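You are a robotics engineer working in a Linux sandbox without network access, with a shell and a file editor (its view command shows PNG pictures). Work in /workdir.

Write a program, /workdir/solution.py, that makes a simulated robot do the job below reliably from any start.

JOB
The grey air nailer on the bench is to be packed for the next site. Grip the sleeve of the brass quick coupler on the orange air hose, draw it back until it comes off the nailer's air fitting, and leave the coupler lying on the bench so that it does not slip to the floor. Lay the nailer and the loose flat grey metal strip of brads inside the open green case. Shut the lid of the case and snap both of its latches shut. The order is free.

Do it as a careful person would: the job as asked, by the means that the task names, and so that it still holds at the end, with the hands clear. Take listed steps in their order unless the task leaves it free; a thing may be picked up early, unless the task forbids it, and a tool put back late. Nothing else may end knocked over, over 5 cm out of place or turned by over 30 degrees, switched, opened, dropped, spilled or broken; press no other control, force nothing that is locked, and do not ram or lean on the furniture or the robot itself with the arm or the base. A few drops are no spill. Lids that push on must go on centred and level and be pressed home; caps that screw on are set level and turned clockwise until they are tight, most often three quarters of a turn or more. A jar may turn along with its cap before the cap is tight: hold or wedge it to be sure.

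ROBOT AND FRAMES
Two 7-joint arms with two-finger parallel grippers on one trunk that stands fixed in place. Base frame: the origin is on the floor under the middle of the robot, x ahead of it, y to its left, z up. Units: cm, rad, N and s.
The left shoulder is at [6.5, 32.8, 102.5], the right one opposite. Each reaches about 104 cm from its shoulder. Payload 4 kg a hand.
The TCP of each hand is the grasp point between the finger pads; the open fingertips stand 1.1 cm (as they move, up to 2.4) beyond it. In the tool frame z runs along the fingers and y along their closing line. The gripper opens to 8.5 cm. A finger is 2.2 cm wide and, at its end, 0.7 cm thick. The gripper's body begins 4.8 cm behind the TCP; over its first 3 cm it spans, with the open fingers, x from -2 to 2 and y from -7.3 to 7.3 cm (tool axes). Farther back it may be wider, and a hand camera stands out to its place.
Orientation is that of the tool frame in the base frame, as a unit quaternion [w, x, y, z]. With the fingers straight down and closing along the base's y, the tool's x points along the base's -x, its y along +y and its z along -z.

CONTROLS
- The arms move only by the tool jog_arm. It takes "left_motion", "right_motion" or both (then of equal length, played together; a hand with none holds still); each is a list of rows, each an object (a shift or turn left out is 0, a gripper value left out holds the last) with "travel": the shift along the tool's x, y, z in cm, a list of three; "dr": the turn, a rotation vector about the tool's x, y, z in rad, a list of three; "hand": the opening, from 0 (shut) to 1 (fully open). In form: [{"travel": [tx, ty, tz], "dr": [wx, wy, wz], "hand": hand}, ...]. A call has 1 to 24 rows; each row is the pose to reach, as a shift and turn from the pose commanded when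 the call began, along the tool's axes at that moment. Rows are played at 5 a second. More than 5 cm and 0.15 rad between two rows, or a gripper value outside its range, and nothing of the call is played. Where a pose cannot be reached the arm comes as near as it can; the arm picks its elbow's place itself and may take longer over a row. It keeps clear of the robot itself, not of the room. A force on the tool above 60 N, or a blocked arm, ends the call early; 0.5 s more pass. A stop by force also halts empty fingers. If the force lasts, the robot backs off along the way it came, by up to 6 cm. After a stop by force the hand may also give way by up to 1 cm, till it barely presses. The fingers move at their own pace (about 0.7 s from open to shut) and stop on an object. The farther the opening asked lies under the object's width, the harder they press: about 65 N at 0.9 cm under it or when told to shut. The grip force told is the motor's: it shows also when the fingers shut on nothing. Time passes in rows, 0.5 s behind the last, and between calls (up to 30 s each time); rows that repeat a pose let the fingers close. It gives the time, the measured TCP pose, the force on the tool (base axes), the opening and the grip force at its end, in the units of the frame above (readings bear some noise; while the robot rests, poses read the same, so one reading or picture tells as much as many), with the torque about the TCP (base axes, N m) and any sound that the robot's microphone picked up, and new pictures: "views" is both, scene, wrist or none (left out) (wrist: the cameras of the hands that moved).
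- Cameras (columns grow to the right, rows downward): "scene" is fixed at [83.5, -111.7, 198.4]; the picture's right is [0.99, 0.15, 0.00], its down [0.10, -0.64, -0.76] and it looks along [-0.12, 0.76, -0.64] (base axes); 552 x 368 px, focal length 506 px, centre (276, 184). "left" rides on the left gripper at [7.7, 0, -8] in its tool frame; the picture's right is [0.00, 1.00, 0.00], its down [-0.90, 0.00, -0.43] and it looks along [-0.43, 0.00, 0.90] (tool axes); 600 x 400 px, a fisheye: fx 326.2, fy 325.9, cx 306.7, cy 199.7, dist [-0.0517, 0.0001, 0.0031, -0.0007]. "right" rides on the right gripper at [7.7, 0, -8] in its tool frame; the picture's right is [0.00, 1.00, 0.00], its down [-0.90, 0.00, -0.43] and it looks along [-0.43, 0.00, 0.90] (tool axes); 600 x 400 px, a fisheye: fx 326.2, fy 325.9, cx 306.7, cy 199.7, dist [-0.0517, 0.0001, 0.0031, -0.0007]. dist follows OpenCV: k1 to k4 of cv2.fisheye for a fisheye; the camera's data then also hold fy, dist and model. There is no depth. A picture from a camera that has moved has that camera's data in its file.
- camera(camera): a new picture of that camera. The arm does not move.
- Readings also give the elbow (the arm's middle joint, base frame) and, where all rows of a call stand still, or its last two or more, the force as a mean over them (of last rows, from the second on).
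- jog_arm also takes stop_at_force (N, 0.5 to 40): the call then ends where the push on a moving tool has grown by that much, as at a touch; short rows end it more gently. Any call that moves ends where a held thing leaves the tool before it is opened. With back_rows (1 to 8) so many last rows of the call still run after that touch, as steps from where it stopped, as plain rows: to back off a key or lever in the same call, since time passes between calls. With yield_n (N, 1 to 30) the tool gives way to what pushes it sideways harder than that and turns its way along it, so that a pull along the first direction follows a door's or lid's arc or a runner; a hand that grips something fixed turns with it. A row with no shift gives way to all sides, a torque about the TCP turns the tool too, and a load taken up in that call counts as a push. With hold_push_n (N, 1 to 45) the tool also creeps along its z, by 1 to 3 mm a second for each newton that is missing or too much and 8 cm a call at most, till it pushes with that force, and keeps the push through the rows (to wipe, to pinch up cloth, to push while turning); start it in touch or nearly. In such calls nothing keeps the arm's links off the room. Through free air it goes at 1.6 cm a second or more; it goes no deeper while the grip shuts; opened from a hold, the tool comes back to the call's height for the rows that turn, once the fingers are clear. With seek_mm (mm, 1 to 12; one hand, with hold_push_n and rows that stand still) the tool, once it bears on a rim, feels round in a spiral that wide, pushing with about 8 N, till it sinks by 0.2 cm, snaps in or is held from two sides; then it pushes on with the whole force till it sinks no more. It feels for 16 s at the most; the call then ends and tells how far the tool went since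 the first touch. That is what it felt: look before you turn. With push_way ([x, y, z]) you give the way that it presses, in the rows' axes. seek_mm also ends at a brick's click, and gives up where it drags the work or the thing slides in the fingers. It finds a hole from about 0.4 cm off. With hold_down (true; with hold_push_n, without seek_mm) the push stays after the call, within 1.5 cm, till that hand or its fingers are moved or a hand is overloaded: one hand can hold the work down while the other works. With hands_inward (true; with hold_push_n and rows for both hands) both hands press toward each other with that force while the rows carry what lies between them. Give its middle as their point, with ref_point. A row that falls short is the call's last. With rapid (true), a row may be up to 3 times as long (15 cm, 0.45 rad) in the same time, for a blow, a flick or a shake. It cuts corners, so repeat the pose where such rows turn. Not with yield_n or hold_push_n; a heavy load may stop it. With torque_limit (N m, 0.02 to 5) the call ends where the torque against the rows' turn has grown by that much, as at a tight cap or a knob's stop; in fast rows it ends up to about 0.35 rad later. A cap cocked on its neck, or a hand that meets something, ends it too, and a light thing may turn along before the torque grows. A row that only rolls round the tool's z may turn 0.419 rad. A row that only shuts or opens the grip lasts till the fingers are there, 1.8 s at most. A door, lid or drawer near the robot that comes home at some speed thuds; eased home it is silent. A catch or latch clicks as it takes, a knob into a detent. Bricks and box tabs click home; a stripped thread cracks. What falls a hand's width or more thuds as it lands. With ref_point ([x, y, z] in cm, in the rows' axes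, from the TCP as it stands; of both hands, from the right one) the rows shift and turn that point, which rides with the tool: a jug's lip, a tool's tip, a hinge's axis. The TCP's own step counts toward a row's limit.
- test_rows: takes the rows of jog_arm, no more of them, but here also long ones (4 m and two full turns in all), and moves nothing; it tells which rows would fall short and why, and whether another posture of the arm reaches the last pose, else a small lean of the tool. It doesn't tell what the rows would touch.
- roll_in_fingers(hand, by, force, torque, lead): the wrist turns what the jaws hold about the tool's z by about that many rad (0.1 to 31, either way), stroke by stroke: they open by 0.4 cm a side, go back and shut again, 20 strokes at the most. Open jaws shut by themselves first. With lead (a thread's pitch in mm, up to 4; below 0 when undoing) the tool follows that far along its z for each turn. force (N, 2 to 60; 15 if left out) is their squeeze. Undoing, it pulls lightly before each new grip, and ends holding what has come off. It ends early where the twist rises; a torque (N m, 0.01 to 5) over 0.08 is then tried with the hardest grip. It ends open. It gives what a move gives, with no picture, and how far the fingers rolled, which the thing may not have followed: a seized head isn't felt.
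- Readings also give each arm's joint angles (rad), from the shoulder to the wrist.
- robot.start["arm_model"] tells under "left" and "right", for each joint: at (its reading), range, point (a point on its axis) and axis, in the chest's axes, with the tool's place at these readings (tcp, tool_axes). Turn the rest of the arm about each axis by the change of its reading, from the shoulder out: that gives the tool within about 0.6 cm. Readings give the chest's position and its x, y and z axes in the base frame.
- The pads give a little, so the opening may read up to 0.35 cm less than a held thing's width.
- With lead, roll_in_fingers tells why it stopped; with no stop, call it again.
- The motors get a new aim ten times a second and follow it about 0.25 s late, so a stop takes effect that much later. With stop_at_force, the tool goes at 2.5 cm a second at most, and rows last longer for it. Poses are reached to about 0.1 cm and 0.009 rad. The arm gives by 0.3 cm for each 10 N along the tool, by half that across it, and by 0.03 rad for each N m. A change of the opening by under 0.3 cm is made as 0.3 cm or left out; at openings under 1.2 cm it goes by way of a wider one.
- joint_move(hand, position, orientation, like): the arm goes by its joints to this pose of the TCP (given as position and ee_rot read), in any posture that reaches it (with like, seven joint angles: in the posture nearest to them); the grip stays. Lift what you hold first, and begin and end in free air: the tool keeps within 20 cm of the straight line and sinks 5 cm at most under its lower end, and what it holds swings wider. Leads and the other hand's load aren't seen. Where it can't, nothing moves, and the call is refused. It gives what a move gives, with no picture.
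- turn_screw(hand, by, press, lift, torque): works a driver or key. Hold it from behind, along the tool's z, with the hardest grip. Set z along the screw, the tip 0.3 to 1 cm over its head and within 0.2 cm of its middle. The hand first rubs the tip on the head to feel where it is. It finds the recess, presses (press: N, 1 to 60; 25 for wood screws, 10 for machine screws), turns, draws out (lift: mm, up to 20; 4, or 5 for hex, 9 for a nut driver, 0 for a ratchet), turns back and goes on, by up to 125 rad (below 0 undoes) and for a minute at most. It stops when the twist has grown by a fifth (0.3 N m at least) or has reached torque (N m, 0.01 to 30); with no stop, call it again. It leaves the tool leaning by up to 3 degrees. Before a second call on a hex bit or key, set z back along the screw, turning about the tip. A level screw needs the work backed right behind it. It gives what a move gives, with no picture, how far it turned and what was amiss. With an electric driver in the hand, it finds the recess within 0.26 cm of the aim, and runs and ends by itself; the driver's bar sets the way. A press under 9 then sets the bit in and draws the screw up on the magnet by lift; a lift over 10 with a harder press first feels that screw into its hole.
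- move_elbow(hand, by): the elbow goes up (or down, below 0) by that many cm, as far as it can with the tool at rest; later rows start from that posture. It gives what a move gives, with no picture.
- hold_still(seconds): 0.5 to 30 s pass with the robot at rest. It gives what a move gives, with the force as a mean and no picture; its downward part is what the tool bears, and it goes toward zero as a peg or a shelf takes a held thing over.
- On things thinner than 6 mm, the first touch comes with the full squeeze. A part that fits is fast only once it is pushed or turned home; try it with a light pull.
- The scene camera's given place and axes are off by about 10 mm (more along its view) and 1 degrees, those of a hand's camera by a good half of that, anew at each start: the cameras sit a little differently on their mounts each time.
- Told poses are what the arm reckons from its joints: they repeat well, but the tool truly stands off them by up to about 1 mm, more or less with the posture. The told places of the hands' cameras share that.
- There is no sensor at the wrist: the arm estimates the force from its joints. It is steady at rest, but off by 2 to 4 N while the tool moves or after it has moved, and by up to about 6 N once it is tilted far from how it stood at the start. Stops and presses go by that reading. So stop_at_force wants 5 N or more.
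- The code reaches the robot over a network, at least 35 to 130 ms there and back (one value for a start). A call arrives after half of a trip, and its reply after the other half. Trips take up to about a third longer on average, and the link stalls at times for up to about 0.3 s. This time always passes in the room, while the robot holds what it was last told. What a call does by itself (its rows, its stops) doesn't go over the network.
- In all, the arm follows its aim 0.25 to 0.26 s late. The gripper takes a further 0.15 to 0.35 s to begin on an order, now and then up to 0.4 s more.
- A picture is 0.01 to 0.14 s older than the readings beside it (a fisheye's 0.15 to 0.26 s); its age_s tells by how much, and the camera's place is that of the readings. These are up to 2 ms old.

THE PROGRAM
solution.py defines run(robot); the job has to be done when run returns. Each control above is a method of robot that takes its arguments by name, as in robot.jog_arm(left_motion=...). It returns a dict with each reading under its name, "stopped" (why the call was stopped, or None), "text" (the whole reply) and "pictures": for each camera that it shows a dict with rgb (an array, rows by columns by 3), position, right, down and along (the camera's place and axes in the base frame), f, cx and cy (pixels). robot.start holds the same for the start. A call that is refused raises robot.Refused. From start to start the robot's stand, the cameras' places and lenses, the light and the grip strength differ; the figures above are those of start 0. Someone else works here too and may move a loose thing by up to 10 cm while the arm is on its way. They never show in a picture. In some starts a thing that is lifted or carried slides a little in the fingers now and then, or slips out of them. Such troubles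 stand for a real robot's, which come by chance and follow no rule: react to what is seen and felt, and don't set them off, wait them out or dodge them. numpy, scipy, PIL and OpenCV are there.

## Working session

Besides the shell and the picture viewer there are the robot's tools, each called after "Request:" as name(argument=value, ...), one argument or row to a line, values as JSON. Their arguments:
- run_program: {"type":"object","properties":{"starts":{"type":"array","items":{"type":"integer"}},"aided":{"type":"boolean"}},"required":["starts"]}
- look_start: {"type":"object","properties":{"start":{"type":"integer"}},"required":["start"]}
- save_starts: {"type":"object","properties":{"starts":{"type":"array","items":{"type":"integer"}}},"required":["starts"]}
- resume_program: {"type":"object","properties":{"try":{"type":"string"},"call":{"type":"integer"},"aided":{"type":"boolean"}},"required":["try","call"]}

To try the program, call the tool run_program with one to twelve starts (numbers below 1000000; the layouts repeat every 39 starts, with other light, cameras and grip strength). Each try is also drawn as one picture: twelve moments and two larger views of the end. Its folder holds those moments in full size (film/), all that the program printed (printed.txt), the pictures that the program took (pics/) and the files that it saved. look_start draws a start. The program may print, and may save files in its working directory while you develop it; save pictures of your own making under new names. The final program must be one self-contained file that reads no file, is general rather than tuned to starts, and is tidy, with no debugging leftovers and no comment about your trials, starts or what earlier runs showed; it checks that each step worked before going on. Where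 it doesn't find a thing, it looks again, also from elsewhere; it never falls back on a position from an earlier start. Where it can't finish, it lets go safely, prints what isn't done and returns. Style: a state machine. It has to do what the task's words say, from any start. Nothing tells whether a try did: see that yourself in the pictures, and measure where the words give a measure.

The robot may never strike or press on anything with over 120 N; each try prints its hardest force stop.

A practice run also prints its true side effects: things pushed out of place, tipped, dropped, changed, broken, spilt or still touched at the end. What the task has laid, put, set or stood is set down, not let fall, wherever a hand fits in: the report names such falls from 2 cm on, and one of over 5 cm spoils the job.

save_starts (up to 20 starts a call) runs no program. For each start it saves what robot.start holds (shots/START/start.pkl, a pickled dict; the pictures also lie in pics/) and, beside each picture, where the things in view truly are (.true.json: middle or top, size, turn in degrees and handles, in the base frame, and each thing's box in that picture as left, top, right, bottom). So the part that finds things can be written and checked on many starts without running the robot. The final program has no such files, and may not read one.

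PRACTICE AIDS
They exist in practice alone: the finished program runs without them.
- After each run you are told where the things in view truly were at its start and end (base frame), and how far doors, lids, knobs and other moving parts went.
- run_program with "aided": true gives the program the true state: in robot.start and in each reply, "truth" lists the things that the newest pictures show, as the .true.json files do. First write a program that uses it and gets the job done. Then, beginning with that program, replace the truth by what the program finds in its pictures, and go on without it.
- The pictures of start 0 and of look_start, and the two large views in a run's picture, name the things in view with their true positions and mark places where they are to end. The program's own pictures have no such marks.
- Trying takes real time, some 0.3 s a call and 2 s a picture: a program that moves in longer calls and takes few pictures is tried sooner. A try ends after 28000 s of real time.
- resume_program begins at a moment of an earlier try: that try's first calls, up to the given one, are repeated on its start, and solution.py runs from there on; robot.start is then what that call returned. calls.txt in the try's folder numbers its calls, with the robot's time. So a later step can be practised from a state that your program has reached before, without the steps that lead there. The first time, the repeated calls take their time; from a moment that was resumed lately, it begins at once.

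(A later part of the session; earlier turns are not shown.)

```bash
cd /workdir; cat dev/src/20_vision.py dev/src/25_seek.py
```

```text
# ---------------------------------------------------------------- seeing

ON_BENCH = (10, 10, 0, 0, 0, 0.5)
AT_ANY_HEIGHT = (10, 10, 10, 0, 0, 0.5)
BETWEEN_FINGERS = (2, 0, 2, 0, 0.3, 0)
MOUNT_SPREAD = (0.7, 0.7, 0.7, 0.012, 0.012, 0.012)


def ramp(value, zero, one):
    return np.clip((value - zero) / (one - zero), 0, 1)


class View:
    """A picture as maps of colour shares, with the camera that took it."""

    def __init__(self, picture, mount=Pose(), hand=None, opening=0.0):
        self.lens, self.f = picture, picture['f']
        self.told = Pose(picture['position'], np.column_stack([picture[k] for k in ('right', 'down', 'along')]))
        self.camera = self.told
        rgb = np.asarray(picture['rgb'], np.float32)
        red, green, blue = np.log(cv2.GaussianBlur(rgb, (0, 0), 0.8) + 4).transpose(2, 0, 1)
        warm, yellow = red - green, green - blue
        leafy = yellow - 1.7 * warm
        woody = (np.abs(leafy) < 0.15) & (yellow > 0.15)
        wood = np.median(yellow[woody]) if woody.mean() > 0.03 else 0.27
        self.maps = {'green': ramp(leafy, 0.1, 0.4) * ramp(warm, 0.12, 0.04),
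                     'grey': ramp(yellow, wood - 0.03, wood - 0.19),
                     'brass': ramp(yellow, wood + 0.1, wood + 0.3) * ramp(warm, 0.02, 0.1) * ramp(leafy, -0.05, 0.1)}
        if hand is not None:
            for side in (-1, 1):
                pad, tip = side * opening / 2, finger_reach(opening)
                for part in (box((-1.3, 1.3), (pad, pad + side * 1.4), (-3, tip)),
                             box((-2, 2), (pad, side * 7.3), (-5, tip - 4.2)),
                             box((-2, 2), (0, side * 7.3), (-7, -6))):
                    self.cover(hand.at(part), 12)
        self.camera = self.told @ mount

    def cover(self, corners, margin):
        """Leaves out of the maps what a convex body hides, and so many pixels around it."""
        hull = cv2.convexHull(self.project(corners).astype(np.int32))
        hidden = np.zeros(self.maps['grey'].shape, np.uint8)
        cv2.fillConvexPoly(hidden, hull, 1)
        cv2.polylines(hidden, [hull], True, 1, 2 * margin)
        for share in self.maps.values():
            share[hidden > 0] = np.nan

    def without(self, shape, pose):
        for solid in shape.solids:
            self.cover(pose.at(solid.beads), 3)
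        return self

    @property
    def mount(self):
        """The camera's pose in the frame that it was told to have."""
        return self.told.inverse() @ self.camera

    def project(self, points):
        lens, seen = self.lens, self.camera.local(points)
        aside = np.maximum(norm(seen[..., :2], axis=-1), 1e-9)
        angle = np.arctan2(aside, seen[..., 2])
        if lens.get('model') == 'fisheye':
            angle = np.minimum(angle, 1.6)
            radius = angle * np.polyval([*lens['dist'][::-1], 1], angle ** 2)
        else:
            radius = np.tan(np.minimum(angle, 1.4))
        scale = (radius / aside)[..., None] * (self.f, lens.get('fy', self.f))
        return (seen[..., :2] * scale + (lens['cx'] - 0.5, lens['cy'] - 0.5)).astype(np.float32)

    def sample(self, colour, points):
        """The colour's share at a 2-d array of points; NaN where they are out of sight."""
        if not points.size:
            return np.zeros(points.shape[:2])
        return cv2.remap(self.maps[colour], self.project(points), None, cv2.INTER_LINEAR,
                         borderValue=float('nan'))

    def area(self, colour, pose, half_size, step=0.25):
        """How much of a square about this pose has the colour, in cm^2."""
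        span = np.arange(-half_size, half_size, step)
        points = pose.at(np.dstack([*np.meshgrid(span, span), np.zeros((len(span),) * 2)]))
        return np.nansum(self.sample(colour, points)) * step ** 2

    def edge_gaps(self, shape, pose, stride):
        """Looks across the shape's outline for the colour's edge.

        Gives the outline's points, pixels per cm across it, the edge's offset in pixels and its contrast.
        """
        points, outward = shape.outline(pose.local(self.camera.p))
        points, outward = pose.at(points), outward @ pose.R.T
        pixel = norm(points - self.camera.p, axis=1, keepdims=True) / self.f
        steps = stride * np.arange(-9, 10)
        profile = self.sample(shape.colour, points[:, None] + steps[:, None] * (outward * pixel)[:, None])
        seen = ~np.isnan(profile[:, 6:13]).any(1)
        drop = sum(profile[seen, 3 - k:16 - k] - profile[seen, 3 + k:16 + k] for k in (1, 2, 3)) / 3
        drop, steps = np.nan_to_num(drop), steps[3:-3]
        best = np.argmax(drop - 0.02 * np.abs(steps / stride), axis=1)
        contrast = drop[np.arange(len(drop)), best]
        peak = np.maximum(drop - 0.6 * contrast[:, None], 1e-6) * (np.abs(np.arange(13) - best[:, None]) <= 3)
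        return points[seen], (outward / pixel)[seen], peak @ steps / peak.sum(1), contrast


def fit(views, shapes, poses, spread, strides=(3, 3, 2, 2, 1, 1, 1), calibrate=False):
    """Moves the shapes till their outlines lie on the edges in the views, and gives their poses.

    spread tells how freely they shift and turn on their own axes. With calibrate, the camera moves on its mount too.
    """
    poses = list(poses)
    freedom = np.concatenate([spread] * len(poses) + [np.multiply(MOUNT_SPREAD, calibrate)])
    moved = np.zeros(len(freedom))
    for stride in strides:
        stiffness, pull = np.eye(len(freedom)), -moved
        for view, k in itertools.product(views, range(len(poses))):
            points, slope, gap, contrast = view.edge_gaps(shapes[k], poses[k], stride)
            own, camera = (np.hstack([slope @ frame.R, np.cross(points - frame.p, slope) @ frame.R])
                           for frame in (poses[k], view.camera))
            rows = np.zeros((len(points), len(freedom)))
            rows[:, 6 * k:6 * k + 6], rows[:, -6:] = own, -camera
            rows *= freedom
            weight = 0.2 * ramp(contrast, 0.2, 0.6) / (1 + (gap / (0.8 * stride ** 2)) ** 2) / stride ** 2
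            stiffness += rows.T @ (rows * weight[:, None])
            pull = pull + rows.T @ (weight * gap)
        step = np.linalg.solve(stiffness, pull)
        moved += step
        *changes, mount = [Pose(d[:3], rotation(d[3:])) for d in (step * freedom).reshape(-1, 6)]
        poses = [pose @ change for pose, change in zip(poses, changes)]
        for view in views:
            view.camera = view.camera @ mount
    return poses


def agreement(views, shape, pose, slack=2.0):
    """The share of the outline in sight that the views bear out."""
    gap, contrast = np.hstack([view.edge_gaps(shape, pose, 1)[2:] for view in views])
    return np.sum((np.abs(gap) < slack) & (contrast > 0.3)) / max(len(gap), 40)


def best_fit(views, shape, guesses, spread):
    """The best of the fits that begin at these poses, with its agreement."""
    poses = [fit(views, [shape], [guess], spread)[0] for guess in guesses]
    return max(((pose, agreement(views, shape, pose)) for pose in poses), key=lambda found: found[1])


def seek(views, shape, centre, radius, spread=ON_BENCH, headings=range(0, 360, 10)):
    """Tries the shape at every place on the level around centre, at each of these headings."""
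    span = np.arange(-radius, radius + shape.grain, shape.grain)
    places = centre + np.array([(x, y, 0) for x in span for y in span if np.hypot(x, y) <= radius])
    guesses = []
    for heading in headings:
        R, contrast = turn(UP, heading), 0
        for view in views:
            points, outward = shape.outline(Pose(centre, R).local(view.camera.p))
            few = np.linspace(0, len(points) - 1, 40 * (len(points) > 0)).astype(int)
            inner, outer = (view.sample(shape.colour, places[:, None] + (points + side * outward)[few] @ R.T)
                            for side in (-shape.grain, shape.grain))
            contrast = contrast + np.nansum(inner - outer, axis=1)
        guesses.append((contrast.max(), Pose(places[np.argmax(contrast)], R)))
    guesses.sort(key=lambda guess: -guess[0])
    return best_fit(views, shape, [pose for _, pose in guesses[:8]], spread)
```

```bash
cd /workdir; cat dev/src/30_arm.py
```

```text
# ---------------------------------------------------------------- moving

class Setback(Exception):
    """A step did not go as planned."""


def check(condition, complaint):
    if not condition:
        raise Setback(complaint)


class Link:
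    """The way to the robot. It keeps the newest readings and the sounds heard."""

    def __init__(self, robot):
        self.robot, self.readings, self.sounds = robot, dict(robot.start), []

    def call(self, control, **arguments):
        try:
            reply = getattr(self.robot, control)(**arguments)
        except self.robot.Refused as refusal:
            raise Setback(f'{control} was refused: {refusal}') from None
        self.readings.update(reply)
        self.sounds += [line for line in reply['text'].splitlines() if line.startswith('heard')]
        return reply

    def heard(self, sound):
        return any(sound in line for line in self.sounds)


class Arm:
    """One arm: its readings, its kinematics and its plain moves."""

    RADII = np.concatenate([[5.5] * 5, [5.0] * 5, HAND_BALLS[:, 3]])

    def __init__(self, link, name):
        self.link, self.name, self.load = link, name, None
        start = link.robot.start
        model = start['arm_model'][name]
        chest = Pose(start['chest position'], np.transpose(start['chest axes']))
        self.rest, (self.low, self.high) = np.array(model['at']), np.transpose(model['range'])
        self.points, self.axes = chest.at(model['point']), unit(np.array(model['axis'])) @ chest.R.T
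        self.tool = chest @ Pose(model['tcp'], axes(np.array(model['tool_axes'][2]), np.array(model['tool_axes'][0])))
        self.shoulder, elbow, wrist = self.points[1::2]
        self.span, self.hand_length = norm(elbow - self.shoulder) + norm(wrist - elbow), norm(self.tool.p - wrist)

    def reading(self, name):
        return np.array(self.link.readings[f'{self.name}_{name}'], float)

    @property
    def pose(self):
        return Pose(self.reading('position'), Rotation.from_quat(np.roll(self.reading('ee_rot'), -1)).as_matrix())

    @property
    def joints(self):
        return self.reading('joint angles')

    @property
    def force(self):
        return self.reading('force')

    @property
    def opening(self):
        return float(self.reading('width'))

    def stretch(self, pose):
        """How much of the arm's length is left over with the tool at this pose."""
        return self.span - norm(pose.back(self.hand_length).p - self.shoulder)

    def reaching(self, pose, back=0.0):
        """The pose drawn back along the fingers, and leaned toward the shoulder if the arm is too short."""
        axis = unit(np.cross(pose.z, pose.p - self.shoulder))
        leaned = [Pose(pose.p, turn(axis, lean) @ pose.R).back(back) for lean in range(31)]
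        return next((near for near in leaned if self.stretch(near) > 2), leaned[-1])

    def chain(self, postures):
        """For rows of joint angles: the TCP, the tool's axes, and a point and the axis of each joint."""
        postures = np.atleast_2d(postures)
        R, shift, points, pivots = np.tile(np.eye(3), (len(postures), 1, 1)), 0, [], []
        for point, axis, change in zip(self.points, self.axes, (postures - self.rest).T):
            points.append(R @ point + shift)
            pivots.append(R @ axis)
            R = R @ rotation(np.outer(change, axis))
            shift = points[-1] - R @ point
        return R @ self.tool.p + shift, R @ self.tool.R, np.stack(points, 1), np.stack(pivots, 1)

    def solve(self, postures, pose, rounds):
        """Draws each posture toward the pose. Gives the postures and how far they still miss."""
        lever = 20.0
        for remaining in range(rounds, -1, -1):
            tcp, R, points, pivots = self.chain(postures)
            miss = np.hstack([(pose.p - tcp) / lever, Rotation.from_matrix(pose.R @ R.transpose(0, 2, 1)).as_rotvec()])
            size = norm(miss, axis=1)
            if remaining:
                gain = np.concatenate([np.cross(pivots, tcp[:, None] - points) / lever, pivots], axis=2)
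                step = miss * (0.6 / np.maximum(size, 0.6))[:, None]
                step = gain @ np.linalg.solve(gain.transpose(0, 2, 1) @ gain + 0.002 * np.eye(6), step[..., None])
                postures = np.clip(postures + step[..., 0], self.low, self.high)
        return postures, size

    def balls(self, postures):
        """The middles of the balls that cover the upper arm, the forearm and the hand."""
        tcp, R, points, _ = self.chain(postures)
        share = np.linspace(0.2, 1, 5)[:, None]
        limbs = [points[:, None, j] + share * (points[:, None, j + 2] - points[:, None, j]) for j in (1, 3)]
        return np.concatenate(limbs + [tcp[:, None] + HAND_BALLS[:, :3] @ R.transpose(0, 2, 1)], axis=1)

    def jog(self, rows, **options):
        return self.link.call('jog_arm', **{f'{self.name}_motion': rows}, **options)['stopped']

    def move(self, *waypoints, stride=4.0, twist=0.13, opening=None, touch=None):
        """Goes straight from waypoint to waypoint. With touch (N), tells whether it met something."""
        ahead = list(waypoints)
        while ahead:
            start = last = self.pose
            rows, ahead_at_row, slack = [], [], 2.5 + 0.1 * norm(self.force)
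            while ahead and len(rows) < 20:
                last, *rest = last.steps_to(ahead[0], stride, twist)
                rows.append({'travel': start.local(last.p).tolist(), 'dr': start.twist_to(last).tolist()})
                ahead_at_row.append(ahead)
                ahead = ahead if rest else ahead[1:]
            if opening is not None:
                rows[0]['hand'] = opening / WIDEST
            stopped = self.jog(rows, **({'stop_at_force': touch} if touch else {})) or ''
            self.check_load()
            if 'as much as was asked' in stopped:
                return True
            if 'left the tool' in stopped:
                ahead = ahead_at_row[int(re.search(r'row (\d+)', stopped)[1]) - 1]
                continue
            check(not stopped, stopped)
            check(norm(self.pose.p - last.p) < slack, f'the {self.name} hand fell short')
        return False

    def shift(self, by, **options):
        return self.move(self.pose + by, **options)

    def grip(self, opening):
        self.load = None
        self.jog([{'hand': opening / WIDEST}] * 2)

    def take(self, name, width, squeeze=WIDEST):
        """Shuts the fingers on a thing of this width, to so many cm under it."""
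        self.grip(max(width - squeeze, 0))
        self.load = name, width
        self.check_load()

    def check_load(self):
        if self.load:
            name, width = self.load
            check(abs(self.opening - width) < 0.15 * width and self.reading('gripper_force') > 4,
                  f'the {name} is not between the fingers')

    def lower(self, goal, slack=0.9):
        """Goes down through the goal till it touches. Tells whether that was at about the goal's height."""
        for force in (6, 9):
            met = self.move(goal + -2 * slack * UP, touch=force)
            if not met or self.pose.p[2] < goal.p[2] + slack:
                return met
        return False

    def swing(self, posture):
        """Goes to a posture on the straight way in joint angles, in legs that bulge little."""
        start = self.joints
        for legs in range(1, 12):
            way = np.linspace(start, posture, 8 * legs + 1)
            tcp, R = self.chain(way)[:2]
            arcs = [tcp[8 * k:8 * k + 9] for k in range(legs)]
            if all(norm(arc - np.linspace(arc[0], arc[-1], 9), axis=1).max() < 12
                   and arc[:, 2].min() > min(arc[0, 2], arc[-1, 2]) - 3 for arc in arcs):
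                break
        for k in range(8, len(way), 8):
            stopped = self.link.call('joint_move', hand=self.name, position=tcp[k].tolist(), like=way[k].tolist(),
                                     orientation=np.roll(Rotation.from_matrix(R[k]).as_quat(), 1).tolist())['stopped']
            check(not stopped, stopped)


class Planner:
    """Picks postures and routes that keep an arm clear of the bench, the case and the robot."""

    CLUTTER_HEIGHT = 7.0
    CASE_BLOCK = Solid(box(CASE_SIDES, (-33.5, 0), (0, 12)), 99)
    LID_BLOCK = Solid(lid_frame(LID_OPEN).at(box(CASE_SIDES, (-29, 0), (0, 1.5))), 99)
    UNSEEN_BACK = Solid([(x, y, z) for x, y in ((-15, 10), (90, 10), (90, 99), (-130, 99), (-130, 45))
                         for z in (0, 150)], 99)

    def __init__(self, arms):
        self.arms, self.case, self.lid_open = arms, None, True
        self.dice = np.random.default_rng(0)

    def clearance(self, arm, postures, lid_open):
        """How much room each of the arm's balls has in each posture."""
        other, = (a for a in self.arms if a is not arm)
        balls = arm.balls(postures)
        by_case = self.case.local(balls)
        blocks = [self.CASE_BLOCK, self.UNSEEN_BACK] + ([self.LID_BLOCK] if lid_open else [])
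        room = np.min([by_case[..., 2] - self.CLUTTER_HEIGHT, norm(balls[..., :2] + (3, 0), axis=-1) - 5,
                       (norm(balls[:, :, None] - other.balls(other.joints)[0], axis=-1) - Arm.RADII).min(-1),
                       *(block.distance(by_case) for block in blocks)], axis=0)
        from_mount = np.abs(balls[:, 8:] - (arm.shoulder - 10 * UP)) - (5, 5, 17)
        room[:, 8:] = np.minimum(room[:, 8:], from_mount.max(-1))
        return room - Arm.RADII

    def rate(self, arm, path, lid_open):
        """The cost of the best posture from which to follow the path, and that posture."""
        if min(map(arm.stretch, path)) < 0.3:
            return np.inf, None
        seeds = self.dice.uniform(arm.low, arm.high, (48, 7)) * (0.45, 0.8, 0.45, 0, 0.45, 0, 0.9)
        seeds = np.vstack([arm.joints, seeds + (0, 0, 0, 1.4, 0, 1.2, 0)])
        first, miss = arm.solve(seeds, path[0], 30)
        first = postures = first[(miss < 0.003) & (first[:, 5] > 0)]
        if not len(first):
            return np.inf, None
        worst = np.zeros((4, len(first)))
        for pose in [path[0]] + [pose for a, b in zip(path, path[1:]) for pose in a.steps_to(b, 6, 0.2)]:
            before, (postures, miss) = postures, arm.solve(postures, pose, 3)
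            margin = np.minimum(postures - arm.low, arm.high - postures).min(1)
            room = self.clearance(arm, postures, lid_open)[:, :12].min(1)
            worst = np.maximum(worst, [300 * miss, 20 * (0.5 - margin), np.maximum(0.6 * (10 - room), 4 * (3 - room)),
                                       5 * (np.abs(postures - before).max(1) - 0.4)])
        cost = worst.sum(0) + 0.2 * np.abs(first - arm.joints).sum(1) + np.abs(first) @ (0.25, 0, 0.5, 0, 0, 0, 0)
        return cost.min(), first[np.argmin(cost)]

    def route(self, arm, goal):
        """Postures that lead to the goal with room to spare."""
        start = arm.joints
        need = np.minimum(self.clearance(arm, [start, goal], self.lid_open).min(0) - 0.7, 5)
        tries = np.linspace(start, goal, 5)[self.dice.integers(1, 4, 400)]
        tries += self.dice.normal(size=tries.shape) * np.linspace(0.1, 0.9, len(tries))[:, None]
        for stops in [[goal]] + [[via, goal] for via in np.clip(tries, arm.low + 0.05, arm.high - 0.05)]:
            way = np.vstack([np.linspace(a, b, 25) for a, b in zip([start] + stops, stops)])
            if (self.clearance(arm, way, self.lid_open) > need).all():
                return stops
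        raise Setback(f'the {arm.name} arm has no free route')

    def begin(self, arm, options, moves_lid=False):
        """Takes the arm to the start of the cheapest of these (penalty, path, tag), and gives its tag."""
        least, choice = 30.0, None
        for penalty, path, tag in sorted(options, key=lambda option: option[0]):
            if penalty < least:
                cost, posture = self.rate(arm, path, self.lid_open and not moves_lid)
                if cost + penalty < least:
                    least, choice = cost + penalty, (posture, tag)
        check(choice, f'that is out of the {arm.name} arm\'s reach')
        for posture in self.route(arm, choice[0]):
            arm.swing(posture)
        return choice[1]
```

```bash
cd /workdir; cat dev/src/40_job.py | head -330
```

```text
# ---------------------------------------------------------------- the hand's poses at the things

def leaning(lean, camera_side=1):
    """Fingers down and closing along y; the wrist leans toward x by this angle."""
    return turn(Y, lean) @ axes(-UP, camera_side * X)


def heading(direction):
    """Level axes whose x points this way."""
    return axes(UP, direction)


TAB_CAGE, LATCH_PINCH = 5.0, 6.0

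# In the nailer's frame: upright, where the handle is nearest to the centre of mass and still clear of the trigger.
ON_HANDLE = Pose((-2.4, 0, -0.1), leaning(0, -1))


def at_tab(angle, side):
    """In the case's frame: the fingers on both sides of the lid's tab, with the lid at this angle.

    They come along the edge of the upright lid, toward x times side, and from the front of the shut one.
    """
    skew, dip, y, z = (np.interp(angle, (0, 40, 80, LID_OPEN), values) for values in (
        (12, 40, 69, 75), (28, 5, -20, -32), (-26.6, -26.6, -27.5, -28.2), (0.9, 0.6, 1.1, 1.3)))
    R = turn(UP, -side * skew) @ turn(X, -dip) @ axes(Y, side * X)
    return (lid_frame(angle) @ Pose((0, y, z), R)).back(finger_reach(TAB_CAGE))


def under_latch(pivot, elevation, skew, radius=5.3):
    """In the case's frame: the upper edge of the shut fingertips on an arc about a latch's pivot."""
    edge = Pose(pivot + turn(X, -elevation) @ (-radius * Y), turn(UP, 90 - skew) @ leaning(-55))
    return edge.back(finger_reach(0)) + -FINGER_HALF_WIDTH * edge.x


def over_latch(pivot, lean, camera_side):
    """In the case's frame: one fingertip on the lid, the other one before the raised latch."""
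    tips = Pose((pivot[0], pivot[1] - 2.7 + LATCH_PINCH / 2, LID_TOP), leaning(lean, camera_side))
    return tips.back(finger_reach(LATCH_PINCH)) + FINGER_HALF_WIDTH * np.sign(tips.x[2].round(3)) * tips.x


# ---------------------------------------------------------------- the job

class Job:
    """The state machine. Each state is a method that returns the next one."""

    VISITS = 8

    def __init__(self, robot):
        self.link = Link(robot)
        self.left, self.right = Arm(self.link, 'left'), Arm(self.link, 'right')
        self.planner = Planner((self.left, self.right))
        self.mounts = {'scene': Pose(), 'left': Pose(), 'right': Pose()}
        self.nailer = self.strip = self.sleeve = self.edge = None
        self.berth = self.held = None
        self.to_do = ['strip', 'uncoupling', 'nailer', 'lid', *LATCH_PIVOTS, 'coupler on the bench']

    def run(self):
        retry = {self.uncouple: self.grip_nailer, self.stow_nailer: self.grip_nailer,
                 self.stow_strip: self.slide_strip, self.raise_latch: self.next_latch, self.snap_latch: self.next_latch}
        state, visits = self.survey, {}
        while state:
            visits[state] = visits.get(state, 0) + 1
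            if visits[state] > self.VISITS:
                break
            try:
                state = state()
            except Setback as setback:
                print(f'{state.__name__}: {setback}')
                self.let_go()
                state = retry.get(state, state)
        self.withdraw()
        print(f'not done: {", ".join(self.to_do)}' if self.to_do else 'the nailer is packed')

    def done(self, part):
        if part in self.to_do:
            self.to_do.remove(part)

    # ---- where things are

    @property
    def case(self):
        return self.planner.case

    @property
    def bench(self):
        return self.case.p[2]

    def in_case(self, shape, pose):
        corners = self.case.local(pose.at(shape.corners))
        return (np.all(np.abs(corners - CASE_MIDDLE)[:, :2] < (CASE_SIDES[1], -CASE_MIDDLE[1]))
                and corners[:, 2].max() < CASE_RIM - 0.5)

    def view(self, camera):
        self.link.call('hold_still', seconds=0.5)
        picture = self.link.call('camera', camera=camera)['pictures'][camera]
        if camera == 'scene':
            return View(picture, self.mounts[camera])
        arm = getattr(self, camera)
        return View(picture, self.mounts[camera], arm.pose, arm.opening)

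    def look(self, spot, distance, rolls=(0, 45, -45, 90, -90), lean=0, arm=None):
        """Points a hand at a spot, the right one if no arm is given, and gives its camera's view."""
        arm = arm or self.right
        away = heading(spot - arm.shoulder)
        options = []
        for more, roll in itertools.product((0, 12, 24, 36), rolls):
            pose = Pose(spot, away @ leaning(-lean - more) @ turn(UP, roll)).back(distance)
            options.append((more / 6, [pose], None))
        self.planner.begin(arm, options)
        if arm.opening < WIDEST - 0.5:
            arm.grip(WIDEST)
        return self.view(arm.name)

    @staticmethod
    def track(views, shape, guess, need, spread=ON_BENCH):
        """The thing's pose at or near the guess, or None."""
        pose, score = best_fit(views, shape, [guess], spread)
        if score < need + 0.15:
            pose, score = max((pose, score), seek(views, shape, guess.p, 14, spread), key=lambda found: found[1])
        return pose if score >= need else None

    def search(self, shape, height, last, need):
        """Looks for a thing where it was last, then where the scene camera sees it, then around the case."""
        spots = [self.case.at((x, y, height)) for x in (-35, 0, -58, 35) for y in (-18, 2) if x or y < 0]
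        spots = [None] + spots if last is None else [last.p, None] + spots
        for spot in spots:
            if spot is None:
                spot = seek([self.view('scene')], shape, np.array([50, -15, self.bench + height]), 50)[0].p
            try:
                view = self.look(spot, 20)
            except Setback:
                continue
            if self.nailer and shape is not NAILER:
                view.without(NAILER, self.nailer)
            spot = np.array([*spot[:2], self.bench + height])
            pose, score = seek([view], shape, spot, 24)
            if score >= need:
                return pose
        raise Setback('it is nowhere to be seen')

    def find_case(self, *views):
        """Follows the case in these views and the scene camera's."""
        views, shape = [*views, self.view('scene')], OPEN_CASE if self.planner.lid_open else SHUT_CASE
        case, score = best_fit(views, shape, [self.case], ON_BENCH)
        if score < 0.6:
            headings = np.degrees(np.arctan2(self.case.x[1], self.case.x[0])) + np.arange(-24, 25, 8)
            found, better = seek(views, shape, self.case.p, 14, headings=headings)
            case, score = (found, better) if better > score + 0.1 else (case, score)
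        check(score > 0.45, 'the case does not look as it should')
        self.planner.case = case

    # ---- resting and letting go

    def park(self, arm):
        aside = np.array([18, 10 * np.sign(arm.shoulder[1]), 22])
        rest = Pose(arm.shoulder + aside, heading(aside) @ leaning(-25))
        if norm(arm.pose.p - rest.p) > 3:
            self.planner.begin(arm, [(0, [rest @ Pose(R=turn(UP, roll))], None) for roll in (0, 60, -60)])

    def let_go(self):
        """Sets down what the hands hold, and draws them back from the things."""
        for arm in (self.left, self.right) if self.case else ():
            try:
                if arm.load:
                    arm.load = None
                    if arm.opening > 1 and arm.reading('gripper_force') > 4:
                        arm.shift((self.bench - arm.pose.p[2]) * UP, touch=7)
                        arm.grip(min(arm.opening + 2, WIDEST))
                for back, up in ((4, 0), (0, 4), (0, 4), (4, 4)):
                    if self.planner.clearance(arm, [arm.joints], self.planner.lid_open)[0, 12:].min() < 3:
                        arm.move(arm.reaching(arm.pose + up * UP, back), touch=25)
            except Setback as setback:
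                print(f'letting go: {setback}')

    def withdraw(self):
        for arm in (self.left, self.right):
            try:
                if self.case:
                    self.park(arm)
            except Setback as setback:
                print(f'withdrawing: {setback}')

    # ---- states

    def survey(self):
        """Finds the case, the nailer and the bench's height, and how the cameras sit on their mounts."""
        self.mounts = dict.fromkeys(self.mounts, Pose())
        scene = self.view('scene')
        ahead = (self.left.shoulder + self.right.shoulder) / 2 + (45, 0, -12)
        case, score = seek([scene], OPEN_CASE, ahead, 80, AT_ANY_HEIGHT)
        if score < 0.45:
            self.right.shift(np.array([-4, -6, 3]))
            raise Setback('the case is not in sight')
        self.planner.case = case
        nailer, score = seek([scene], NAILER, case.at(CASE_MIDDLE) + NAILER_AXIS_HEIGHT * UP, 60)
        self.park(self.left)
        if score < 0.55:
            nailer = self.search(NAILER, NAILER_AXIS_HEIGHT, None, 0.5)
        inside, beside = case.at(CASE_MIDDLE + 5 * UP), nailer.at(NAILER_MIDDLE)
        views = [self.look(inside, 28, (-50,), 25), self.look(inside, 24, (60,), 35),
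                 self.look((inside + beside) / 2, 26, (0,), 25),
                 self.look(beside, 17, (-70,)), self.look(beside, 17, (70,))]
        case = seek(views, OPEN_CASE, case.p, 6, AT_ANY_HEIGHT)[0]
        nailer = seek(views[2:], NAILER, nailer.p + (case.p - self.case.p), 13, AT_ANY_HEIGHT)[0]
        things = [OPEN_CASE, NAILER]
        case, nailer = fit(views, things, [case, nailer], AT_ANY_HEIGHT, (3, 3, 2, 2, 2) + (1,) * 5, calibrate=True)
        check(agreement(views, OPEN_CASE, case) > 0.55 and agreement(views[2:], NAILER, nailer) > 0.55,
              'the views do not agree')
        fit([scene], things, [case, nailer], np.zeros(6), (3, 3, 3, 2, 2, 1, 1, 1), calibrate=True)
        self.mounts.update(right=views[0].mount, scene=scene.mount)
        self.planner.case, self.nailer = case, nailer
        views = [view.without(NAILER, nailer) for view in views[2:]]
        strip, score = seek(views, STRIP, nailer.p - NAILER_AXIS_HEIGHT * UP, 32)
        self.strip = strip if score > 0.6 else None
        return self.find_edge

    def for_strip(self, view):
        """The view without the nailer and the floor beside the strip, which are grey too."""
        if self.edge:
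            along = self.edge.local(self.strip.p)[1]
            view.cover(self.edge.at(box((-9, -0.3), (along - 7, along + 7), (0, 0))), 1)
        return view.without(NAILER, self.nailer)

    def locate_strip(self):
        strip = self.strip and self.track([self.for_strip(self.look(self.strip.p, 14))], STRIP, self.strip, 0.55)
        self.strip = strip or self.search(STRIP, 0, self.strip, 0.75)

    def find_edge(self):
        """Feels for the bench's edge at two places between the strip and the robot."""
        right = self.right
        self.locate_strip()
        frame = Pose(self.strip.p, heading(self.strip.p))
        toward_case = np.sign(frame.local(self.case.at(CASE_MIDDLE))[1])

        def tip(out, aside, height):
            return (frame @ Pose((-out, aside * toward_case, height), leaning(0))).back(finger_reach(0))
        self.planner.begin(right, [(0, [tip(11, 0, 10), tip(17, 0, -1), tip(5, 8, -1)], None)])
        right.grip(0)
        touches = []
        for aside in (0, 8):
            for out in (11, 16, 21, 26):
                right.move(tip(out, aside, 3))
                if not right.move(tip(out, aside, -1), touch=7):
                    break
                right.move(tip(out, aside, 3))
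            else:
                raise Setback('the bench has no edge here')
            check(right.move(tip(-2, aside, -1), touch=7), 'the edge was not felt')
            touches.append(right.pose.p)
            right.shift(-2 * frame.x)
            right.shift(4 * UP)
        right.shift(7 * UP)
        inward = level(np.cross(touches[1] - touches[0], UP) * toward_case)
        check(inward @ frame.x > 0.7, 'the two touches give no likely edge')
        gap = FINGER_HALF_WIDTH * (inward @ frame.x) + FINGER_THICKNESS * abs(inward @ frame.y)
        middle = np.mean(touches, axis=0) + gap * inward
        self.edge = Pose([*middle[:2], self.bench], heading(inward))
        return self.slide_strip

    def strip_by_edge(self):
        """The strip's pose with its x toward the bench's inside, its depth behind the edge and its skew."""
        strip = self.strip @ Pose(R=turn(UP, 180 * (self.strip.x @ self.edge.x < 0)))
        return strip, self.edge.local(strip.p)[0], abs(np.degrees(np.arcsin(strip.x @ self.edge.y)))

    def room(self, points):
        """How far these points are from the nailer and the case, at the least."""
        return min(NAILER.distance(self.nailer.local(points)).min(), OPEN_CASE.distance(self.case.local(points)).min())

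    def slide_strip(self):
        """Slides the flat strip under two fingertips: first square to the edge, then a third over it."""
        right = self.right
        self.locate_strip()
        if self.in_case(STRIP, self.strip):
            self.done('strip')
            return self.grip_nailer
        strip, depth, skew = self.strip_by_edge()
        if skew < 10 and 0.7 < depth < 2.6:
            return self.stow_strip
        along = self.edge.local(strip.p)[1]
        places = [self.edge @ Pose((5.5, along + aside, 0)) for aside in sorted(range(-25, 26), key=abs)]
        if skew < 25 and depth < 8:
            way, presses = [places[0] + -3.8 * self.edge.x], [(3.0, 1.6)]
        else:
            place = max(places, key=lambda place: min(self.room(place.p + 3 * UP), 8))
            # The strip follows a turn of the fingers only while it slides, so it goes round in small circles.
            way = [pose + 1.2 * turn(UP, 40 * k) @ X
                   for k, pose in enumerate(Pose(place.p, strip.R).steps_to(place, twist=0.08))]
            way, presses = [Pose(place.p, strip.R), *way, place], [(5.5, 0), (4.0, 1.8), (4.0, -1.8)]
        options = []
        for (opening, seat), roll in itertools.product(presses, (90, -90)):
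            press = Pose((seat, 0, 0.2), turn(UP, roll) @ leaning(0)).back(finger_reach(opening))
            fingers = (strip @ press).at(finger_points(opening))
            tips = self.edge.local(strip.at([(seat + opening * side, 0, 0) for side in (-0.5, 0.5)]))
            penalty = abs(seat) + 10 * max(1 - self.room(fingers), 0) + 10 * max(1 - tips[:, 0].min(), 0)
            path = [right.reaching(strip @ press, 10)] + [pose @ press for pose in [strip] + way]
            options.append((penalty, path, (opening, press)))
        opening, press = self.planner.begin(right, options)
        right.move((strip @ press).back(5), opening=opening)
        strip, score = best_fit([self.for_strip(self.view('right'))], STRIP, [strip], ON_BENCH)
        check(score > 0.5, 'the strip has moved')
        start = strip @ press
        right.move(start.back(1.5), touch=10)
        check(right.lower(start), 'the fingertips did not come down on the strip')
        right.shift(-0.45 * UP)
        sunk = (right.pose.p[2] - start.p[2]) * UP
        check(not right.move(*(pose @ press + sunk for pose in way), stride=1, twist=0.09, touch=20), 'the strip sticks')
        self.strip = way[-1]
        right.shift(2 * UP, stride=1)
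        right.shift(8 * UP)
        return self.slide_strip

    def stow_strip(self):
        """Takes the strip by its overhanging end and lays it on the floor of the case."""
        right = self.right
        strip, depth, skew = self.strip_by_edge()
        outside = FINGER_HALF_WIDTH + 0.5 + 3.5 * np.sin(np.radians(skew))
        grip = Pose((-depth - outside, 0, 1.5), leaning(0))
        near = np.sign(self.case.local(right.shoulder)[0])
        high = CASE_RIM + 3
        options = []
        for penalty, x in ((0, -9 * near), (5, 5.5 * near), (10, 9.5 * near)):
            berth = Pose((x, -15.5, CASE_FLOOR + 0.9), turn(UP, 90))
            way = [strip, strip + 1.5 * UP, strip + 2 * UP + 2 * self.edge.x, strip + high * UP + 4 * self.edge.x,
                   self.case @ berth + (high - berth.p[2]) * UP, self.case @ berth]
            path = [right.reaching(pose @ grip) for pose in [strip + 10 * UP] + way[:-1]] + [way[-1] @ grip]
            options.append((penalty, path, (berth, path)))
        berth, (_, start, *lift, over, _) = self.planner.begin(right, options)
        right.move(start.back(5), opening=5.2)
        seen, score = best_fit([self.for_strip(self.view('right'))], STRIP, [strip], ON_BENCH)
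```

```bash
cd /workdir; cat dev/src/40_job.py | tail -n +331; cat dev/debug.py; cat dev/build.sh
```

```text
        check(score > 0.4 and norm(seen.p - strip.p) < 0.8, 'the strip has moved')
        check(not right.move(start, touch=8), 'the fingers met something beside the strip')
        right.take('strip', STRIP_WIDTH, 0.32)
        right.move(*lift, stride=1.5)
        self.strip = None
        right.move(over, stride=3)
        self.find_case(self.view('right'))
        goal = self.case @ berth @ grip
        right.move(right.reaching(goal + 9 * UP), right.reaching(goal + 3 * UP), stride=2)
        check(right.lower(goal), 'the strip did not come down on the floor of the case')
        right.grip(STRIP_WIDTH + 1)
        right.move(right.reaching(right.pose + 12 * UP))
        self.strip = self.track([self.view('right')], STRIP, self.case @ berth + -0.9 * UP, 0.45)
        check(self.strip and self.in_case(STRIP, self.strip), 'the strip does not lie in the case')
        self.done('strip')
        return self.grip_nailer

    def nailer_way(self, nailer, berth):
        """The hand's poses that turn the nailer low beside the case, raise it, and take it over its berth."""
        def posed(middle, R):
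            return Pose(middle - R @ NAILER_MIDDLE, R)
        start, goal = self.case.inverse() @ nailer, berth.at(NAILER_MIDDLE)
        middle, low, high = start.at(NAILER_MIDDLE), NAILER_AXIS_HEIGHT + 2.5, NAILER_AXIS_HEIGHT + CASE_RIM + 3
        if abs(middle[0]) < 28:
            pivot = np.array([middle[0], goal[1] - 4, high])
            way = [start + max(high - middle[2], 1) * UP]
        else:
            pivot = np.array([35 * np.sign(middle[0]), -10, low])
            way = [start + max(low - middle[2], 0) * UP]
        way += [posed(pivot, pose.R) for pose in [start] + Pose(R=start.R).steps_to(Pose(R=berth.R))]
        way.append(posed(np.array([np.clip(pivot[0], -32, 32), goal[1], high]), berth.R))
        way.append(posed(np.array([*goal[:2], high]), berth.R))
        return [self.right.reaching(self.case @ pose @ ON_HANDLE) for pose in way]

    def grip_nailer(self):
        """Takes the nailer by its handle, in a posture from which the arm also reaches a berth in the case."""
        right = self.right
        if self.nailer is None:
            self.nailer = self.search(NAILER, NAILER_AXIS_HEIGHT, self.held and right.pose, 0.55)
        if self.in_case(NAILER, self.nailer) and 'uncoupling' not in self.to_do:
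            self.done('nailer')
            return self.shut_lid
        near = np.sign(self.case.local(right.shoulder)[0])
        options = []
        for angle in (0, 90, 180, 270):
            R = turn(UP, angle)
            play = np.array([CASE_SIDES[1] - 3, -CASE_MIDDLE[1] - 2.2, 0]) - np.abs(R @ NAILER_HALF_SIZE)
            middle = CASE_MIDDLE + (near * play[0], -play[1], CASE_FLOOR + NAILER_AXIS_HEIGHT)
            berth = Pose(middle - R @ NAILER_MIDDLE, R)
            strip = (self.case @ berth).local(self.strip.at(STRIP.solids[0].beads))
            grip = self.nailer @ ON_HANDLE
            path = [right.reaching(grip, 13), grip, *self.nailer_way(self.nailer, berth), self.case @ berth @ ON_HANDLE]
            options.append((6 * (NAILER.distance(strip).min() < 0.3), path, berth))
        self.berth = self.planner.begin(right, options)
        right.grip(6.2)
        expected, self.nailer = self.nailer, self.track([self.view('right')], NAILER, self.nailer, 0.5)
        check(self.nailer, 'the nailer is gone')
        if norm(self.nailer.p - expected.p) > 3 or norm(self.nailer.twist_to(expected)) > 0.2:
            return self.grip_nailer
        expected, self.nailer = self.nailer, None
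        right.move(right.reaching(expected @ ON_HANDLE, 7), right.reaching(expected @ ON_HANDLE, 4.5), touch=10)
        check(not right.move(expected @ ON_HANDLE, touch=10), 'the fingers met something beside the handle')
        nailer, score = best_fit([self.view('right')], NAILER, [expected], ON_BENCH)
        check(score > 0.3 and norm(nailer.p - expected.p) < 1, 'the nailer has moved')
        right.take('handle', HANDLE_WIDTH)
        self.held = right.pose.inverse() @ expected
        return self.uncouple if 'uncoupling' in self.to_do else self.stow_nailer

    def uncouple(self):
        """While the right hand holds the nailer, the left one draws the sleeve back and lays it down."""
        left, sleeve = self.left, self.right.pose @ self.held @ SLEEVE_ON_NAILER
        grips = [sleeve @ Pose((0.3, 0, 0), leaning(lean)).back(0.9) for lean in (25, 15)]
        grip = self.planner.begin(left, [(k, [pose.back(12), pose, pose + 7 * sleeve.x], pose)
                                         for k, pose in enumerate(grips)])
        if self.sleeve and self.view('left').area('brass', sleeve + -sleeve.x, 2) < 2:
            self.done('uncoupling')
            self.park(left)
            return self.stow_nailer
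        left.move(grip.back(5), opening=5)
        check(not left.move(grip, touch=10), 'the fingers met something beside the sleeve')
        left.take('sleeve', SLEEVE_WIDTH)
        self.sleeve, slack = sleeve + 4 * sleeve.x + -1.5 * UP, left.force @ sleeve.x
        for pull in (3, 1, 1, 1, 1):
            left.shift(pull * sleeve.x, stride=0.5)
            if self.link.heard('pop') or abs(left.force @ sleeve.x - slack) < 5:
                break
        else:
            raise Setback('the coupler does not come off')
        left.move(grip + 4 * sleeve.x)
        left.lower(left.pose + -1.2 * UP)
        left.grip(4.5)
        left.move(left.pose.back(12))
        view = self.view('left')
        check(view.area('brass', sleeve + -sleeve.x, 2) < 2, 'the coupler is still on the nailer')
        self.done('uncoupling')
        check(view.area('brass', self.sleeve, 7) > 4, 'the coupler does not lie where it was put')
        self.park(left)
        return self.stow_nailer

    def check_hold(self, view):
        """Makes sure that the nailer still lies in the hand as it was taken."""
        self.right.check_load()
        expected = self.right.pose @ self.held
        nailer, score = best_fit([view], NAILER, [expected], BETWEEN_FINGERS)
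        drift = norm(nailer.at(NAILER.corners) - expected.at(NAILER.corners), axis=1).max()
        check(score > 0.2 and drift < 1.5, 'the nailer has shifted in the fingers')

    def stow_nailer(self):
        """Carries the nailer round the lid and sets it down in the case."""
        right = self.right
        lift, *turning, raised, _ = self.nailer_way(right.pose @ self.held, self.berth)
        right.move(lift, stride=1.5)
        self.check_hold(self.view('right'))
        right.move(*turning, raised, stride=3)
        view = self.view('right')
        self.check_hold(view)
        self.find_case(view)
        goal = self.case @ self.berth @ self.held.inverse()
        over = goal + (raised.p[2] - goal.p[2]) * UP
        right.move(over + (right.pose.p - over.p) @ self.case.x * self.case.x, right.reaching(over), stride=3)
        check(not right.move(right.reaching(goal + 4 * UP), touch=8) and right.lower(goal),
              'the nailer did not come down on the floor of the case')
        right.grip(5)
        right.move(right.reaching(right.pose + 6 * UP), right.reaching(right.pose, 14))
        self.nailer = self.track([self.view('right')], NAILER, self.case @ self.berth, 0.45)
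        check(self.nailer and self.in_case(NAILER, self.nailer), 'the nailer does not lie in the case')
        self.done('nailer')
        return self.shut_lid

    def shut_lid(self):
        """Leads the lid down with its tab between the open fingers, so that it cannot fall."""
        right = self.right
        above = self.look(self.case.at(CASE_MIDDLE + 5 * UP), 26, (0, 45, -45), 25)
        views = [above, self.view('scene')]
        scores = [best_fit(views, shape, [self.case], ON_BENCH)[1] for shape in (OPEN_CASE, SHUT_CASE)]
        self.planner.lid_open = scores[0] > scores[1]
        self.find_case(above)
        if not self.planner.lid_open:
            self.done('lid')
            self.link.sounds.clear()
            return self.next_latch
        side = -np.sign(self.case.local(right.shoulder)[0])
        arc = [at_tab(angle, side) for angle in (*range(int(LID_OPEN), 9, -5), 6, 0)]
        way = [arc[0].back(9) + 4.5 * UP, arc[0].back(4) + 2 * UP, *arc]
        self.planner.begin(right, [(0, [self.case @ pose for pose in way], way)], moves_lid=True)
        self.find_case(above, self.view('right'))
        _, entry, *arc = (self.case @ pose for pose in way)
        right.move(entry, opening=TAB_CAGE)
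        check(not right.move(arc[0], touch=7), 'the fingers met the lid')
        right.move(*arc[1:7], stride=1.3)
        right.move(*arc[7:-1], stride=2.5)
        right.move(arc[-1], stride=0.25)
        right.move(arc[-1].back(9))
        right.shift(8 * UP)
        self.planner.lid_open = agreement([self.view('scene')], OPEN_CASE, self.case) > 0.7
        return self.shut_lid

    def next_latch(self):
        """Ticks off a latch that has clicked, and turns to the one that is still open."""
        if self.link.heard('click'):
            self.done(self.to_do[0])
            self.link.sounds.clear()
        return self.raise_latch if self.to_do[0] in LATCH_PIVOTS else self.check_coupler

    def raise_latch(self):
        """Swings the latch up against its keeper with the shut fingers."""
        right, pivot = self.right, LATCH_PIVOTS[self.to_do[0]]
        side = -np.sign(self.case.local(right.shoulder)[0])

        def sweep(skew):
            arc = [under_latch(pivot, elevation, skew) for elevation in range(-10, 71, 10)]
            before = under_latch(pivot, -10, skew, 10)
            return [self.case @ pose for pose in (before + 12 * UP, before, *arc, arc[-1].back(8))]
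        skew = self.planner.begin(right, [(skew / 10, sweep(side * skew), side * skew) for skew in (0, 15, 30)])
        self.find_case(self.view('right'))
        hover, before, *arc, away = sweep(skew)
        right.grip(0)
        right.move(hover, before)
        right.move(*arc, touch=12)
        right.move(away, away + 7 * UP)
        return self.next_latch if self.link.heard('click') else self.snap_latch

    def snap_latch(self):
        """Pins the case down with one finger, and squeezes the raised latch home with the other."""
        right, latch = self.right, self.to_do[0]
        side = np.sign(self.case.local(right.shoulder)[0])
        pinches = [(lean / 4, over_latch(LATCH_PIVOTS[latch], side * lean, camera_side))
                   for lean in (0, 15, 28, 36, 44) for camera_side in (1, -1)]
        pinch = self.planner.begin(right, [(penalty, [self.case @ pose.back(8) + 4 * UP, self.case @ pose], pose)
                                           for penalty, pose in pinches])
        right.grip(LATCH_PINCH)
        self.find_case(self.view('right'))
        pinch = self.case @ pinch
        right.move(pinch + 3.5 * UP)
        rest = right.force
        check(right.lower(pinch), 'the finger did not come down on the lid')
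        for opening, press in zip(np.arange(LATCH_PINCH - 0.4, 1.8, -0.4), range(14, 60, 3)):
            for _ in range(3):
                missing = min(press, 40) - (right.force - rest) @ UP
                if missing > 3 and not self.link.heard('click'):
                    right.shift(-min(missing / 18, 0.7) * UP)
            if self.link.heard('click'):
                break
            # The hand follows the closing fingers, so that the one on the lid keeps its place.
            push = (rest - right.force) @ self.case.y
            right.shift(0.2 * (push < 4) * self.case.y, opening=opening)
        right.shift(3 * UP, stride=1, opening=right.opening + 0.5)
        right.move(pinch.back(8) + 4 * UP)
        check(self.link.heard('click'), f'the {latch} did not click')
        return self.next_latch

    def check_coupler(self):
        """Looks whether the coupler has stayed on the bench."""
        self.park(self.right)
        for distance in (16, 30):
            if self.look(self.sleeve.p, distance, arm=self.left).area('brass', self.sleeve, 0.7 * distance) > 4:
                self.done('coupler on the bench')
                break


def run(robot):
    Job(robot).run()


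# ======== development only ========
import time as _time
np.set_printoptions(precision=2, suppress=True, linewidth=200)
_LOG = open('trace.txt', 'w')
_N = [0]
_T = {}
_JOB = []
def _log(*a):
    print(*a, file=_LOG, flush=True)
def _yaw(p): return np.degrees(np.arctan2(p.x[1], p.x[0]))
def _ps(p): return 'None' if p is None else f'{p.p} yaw {_yaw(p):.1f} tilt {np.degrees(np.arccos(np.clip(p.z[2],-1,1))):.1f}'
_call = Link.call
def _logged(self, control, **kw):
    try: r = _call(self, control, **kw)
    except Setback as e:
        _log('   REFUSED', control, e); raise
    _N[0] += 1
    hs = [h for h in ('left', 'right') if h + '_motion' in kw or kw.get('hand') == h]
    for h in hs:
        _log(f"  [{_N[0]}] {control[:3]} {len(kw.get(h+'_motion',[]))} t={r.get('clock')} {h[0]} p={r.get(h+'_position')} F={r.get(h+'_force')} w={r.get(h+'_width')} g={r.get(h+'_gripper_force')} q={np.round(r.get(h+'_joint angles'),2).tolist()} {'STOP '+r['stopped'][:110] if r['stopped'] else ''}")
    if control == 'camera': _log(f'  [{_N[0]}] picture', kw['camera'])
    extra = [l for l in r['text'].split('\n') if l and not l.startswith(('stopped in', 'taken', 'left_', 'right_', 'clock', 'chest', 'left joints allow', 'right joints allow'))]
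    if extra and control != 'camera' and (control != 'hold_still' or 'heard' in r['text']): _log('      >>', [e[:200] for e in extra])
    for t in r.get('truth', []) or []:
        key = t['name']
        if any(k in key for k in ('nailer', 'strip', 'case', 'coupler')) and 'latch' not in key:
            val = (t['centre'], t.get('yaw'), t.get('tilt'), t.get('now'))
            if key in ('brad nailer', 'brad strip', 'sanding case', 'air hose coupler') and _T.get(key, {}).get('val') != val: _log('      truth', key, *val[:3])
            _T[key] = dict(t, val=val)
    return r
Link.call = _logged
def _true(shape):
    if shape in (OPEN_CASE, SHUT_CASE) and 'sanding case' in _T:
        t = _T['sanding case']; R = turn(UP, t['yaw']); return Pose(np.array([*t['centre'][:2], 90]) + 15.88 * R[:, 1], R)
    if shape is NAILER and 'brad nailer' in _T:
        t = _T['brad nailer']; R = turn(UP, t['yaw'] - 90); return Pose(np.array(t['centre']) - 4 * R[:, 1] + 2.9 * R[:, 0], R)
    if shape is STRIP and 'brad strip' in _T:
        t = _T['brad strip']; return Pose(np.array(t['centre']) - .1 * UP, turn(UP, t['yaw']))
def _name(shape): return next(k for k in ('OPEN_CASE', 'SHUT_CASE', 'NAILER', 'STRIP') if globals()[k] is shape)
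def _err(shape, pose):
    t = _true(shape); m = 180 if shape is STRIP else 360
    return '' if t is None else f'err {pose.p - t.p} {(_yaw(pose) - _yaw(t) + m / 2) % m - m / 2:.1f}'
_best = best_fit
def best_fit(views, shape, guesses, spread):
    pose, score = _best(views, shape, guesses, spread)
    _log(f'    fit {_name(shape)} n={len(guesses)} score {score:.2f} {_ps(pose)} {_err(shape, pose)}')
    return pose, score
_area = View.area
def _area2(self, *a):
    r = _area(self, *a); _log(f'    area {a[0]} {a[2]} -> {r:.1f}'); return r
View.area = _area2
_rate = Planner.rate
_begin = Planner.begin
def _begin2(self, arm, options, **kw):
    t = _time.time(); costs = []
    def rate(s, a, path, lid):
        c = _rate(s, a, path, lid); costs.append(round(float(c[0]), 1)); return c
    Planner.rate = rate
    try: return _begin(self, arm, options, **kw)
    finally: _log('    plan', arm.name, costs)
Planner.begin = _begin2
def _wrap(name):
    f = getattr(Job, name)
    def g(self):
        _log(f'== {name} after call {_N[0]} clock {self.link.readings["clock"]} cpu {_time.process_time():.0f}')
        try: r = f(self)
        except Setback as e:
            _log('!! SETBACK', name, e); raise
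        if name == 'survey':
            for k in ('right', 'scene'): _log('    mount', k, self.mounts[k].p, np.degrees(Rotation.from_matrix(self.mounts[k].R).as_rotvec()))
            _log('    case', _ps(self.case), _err(OPEN_CASE, self.case), 'nailer', _ps(self.nailer), _err(NAILER, self.nailer))
        if name == 'find_edge': _log('    edge', _ps(self.edge))
        return r
    g.__name__ = name
    setattr(Job, name, g)
for _n in [k for k in vars(Job) if k in ('survey', 'grip_nailer', 'uncouple', 'stow_nailer', 'find_edge', 'slide_strip', 'stow_strip', 'shut_lid', 'raise_latch', 'snap_latch', 'next_latch', 'let_go', 'withdraw', 'inspect', 'check_coupler')]: _wrap(_n)
import pickle as _pickle
def _resume(robot, state, to_do, **kw):
    """aided only: picks the job up from a resumed moment"""
    J = Job(robot)
    J.link.call('hold_still', seconds=0.5); J.link.call('camera', camera='scene')
    J.planner.case = _true(OPEN_CASE) + -0.2 * UP
    J.nailer = _true(NAILER) and _true(NAILER) + -0.2 * UP
    J.strip = _true(STRIP) and _true(STRIP) + -0.2 * UP
    for k, m in kw.pop('mounts', {}).items(): J.mounts[k] = Pose(m[:3], rotation(np.radians(m[3:])))
    J.planner.lid_open = kw.pop('lid_open', True)
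    J.to_do = to_do
    for k, v in kw.items(): setattr(J, k, v)
    J.survey = getattr(J, state)
    J.run()
#!/bin/bash
cd /workdir; cat dev/src/*.py > solution.py
if [ "$1" != final ]; then cat dev/debug.py >> solution.py; [ -n "$1" ] && cat "$1" >> solution.py; fi
python3 -c "import ast;ast.parse(open('solution.py').read())"; wc -l solution.py
```

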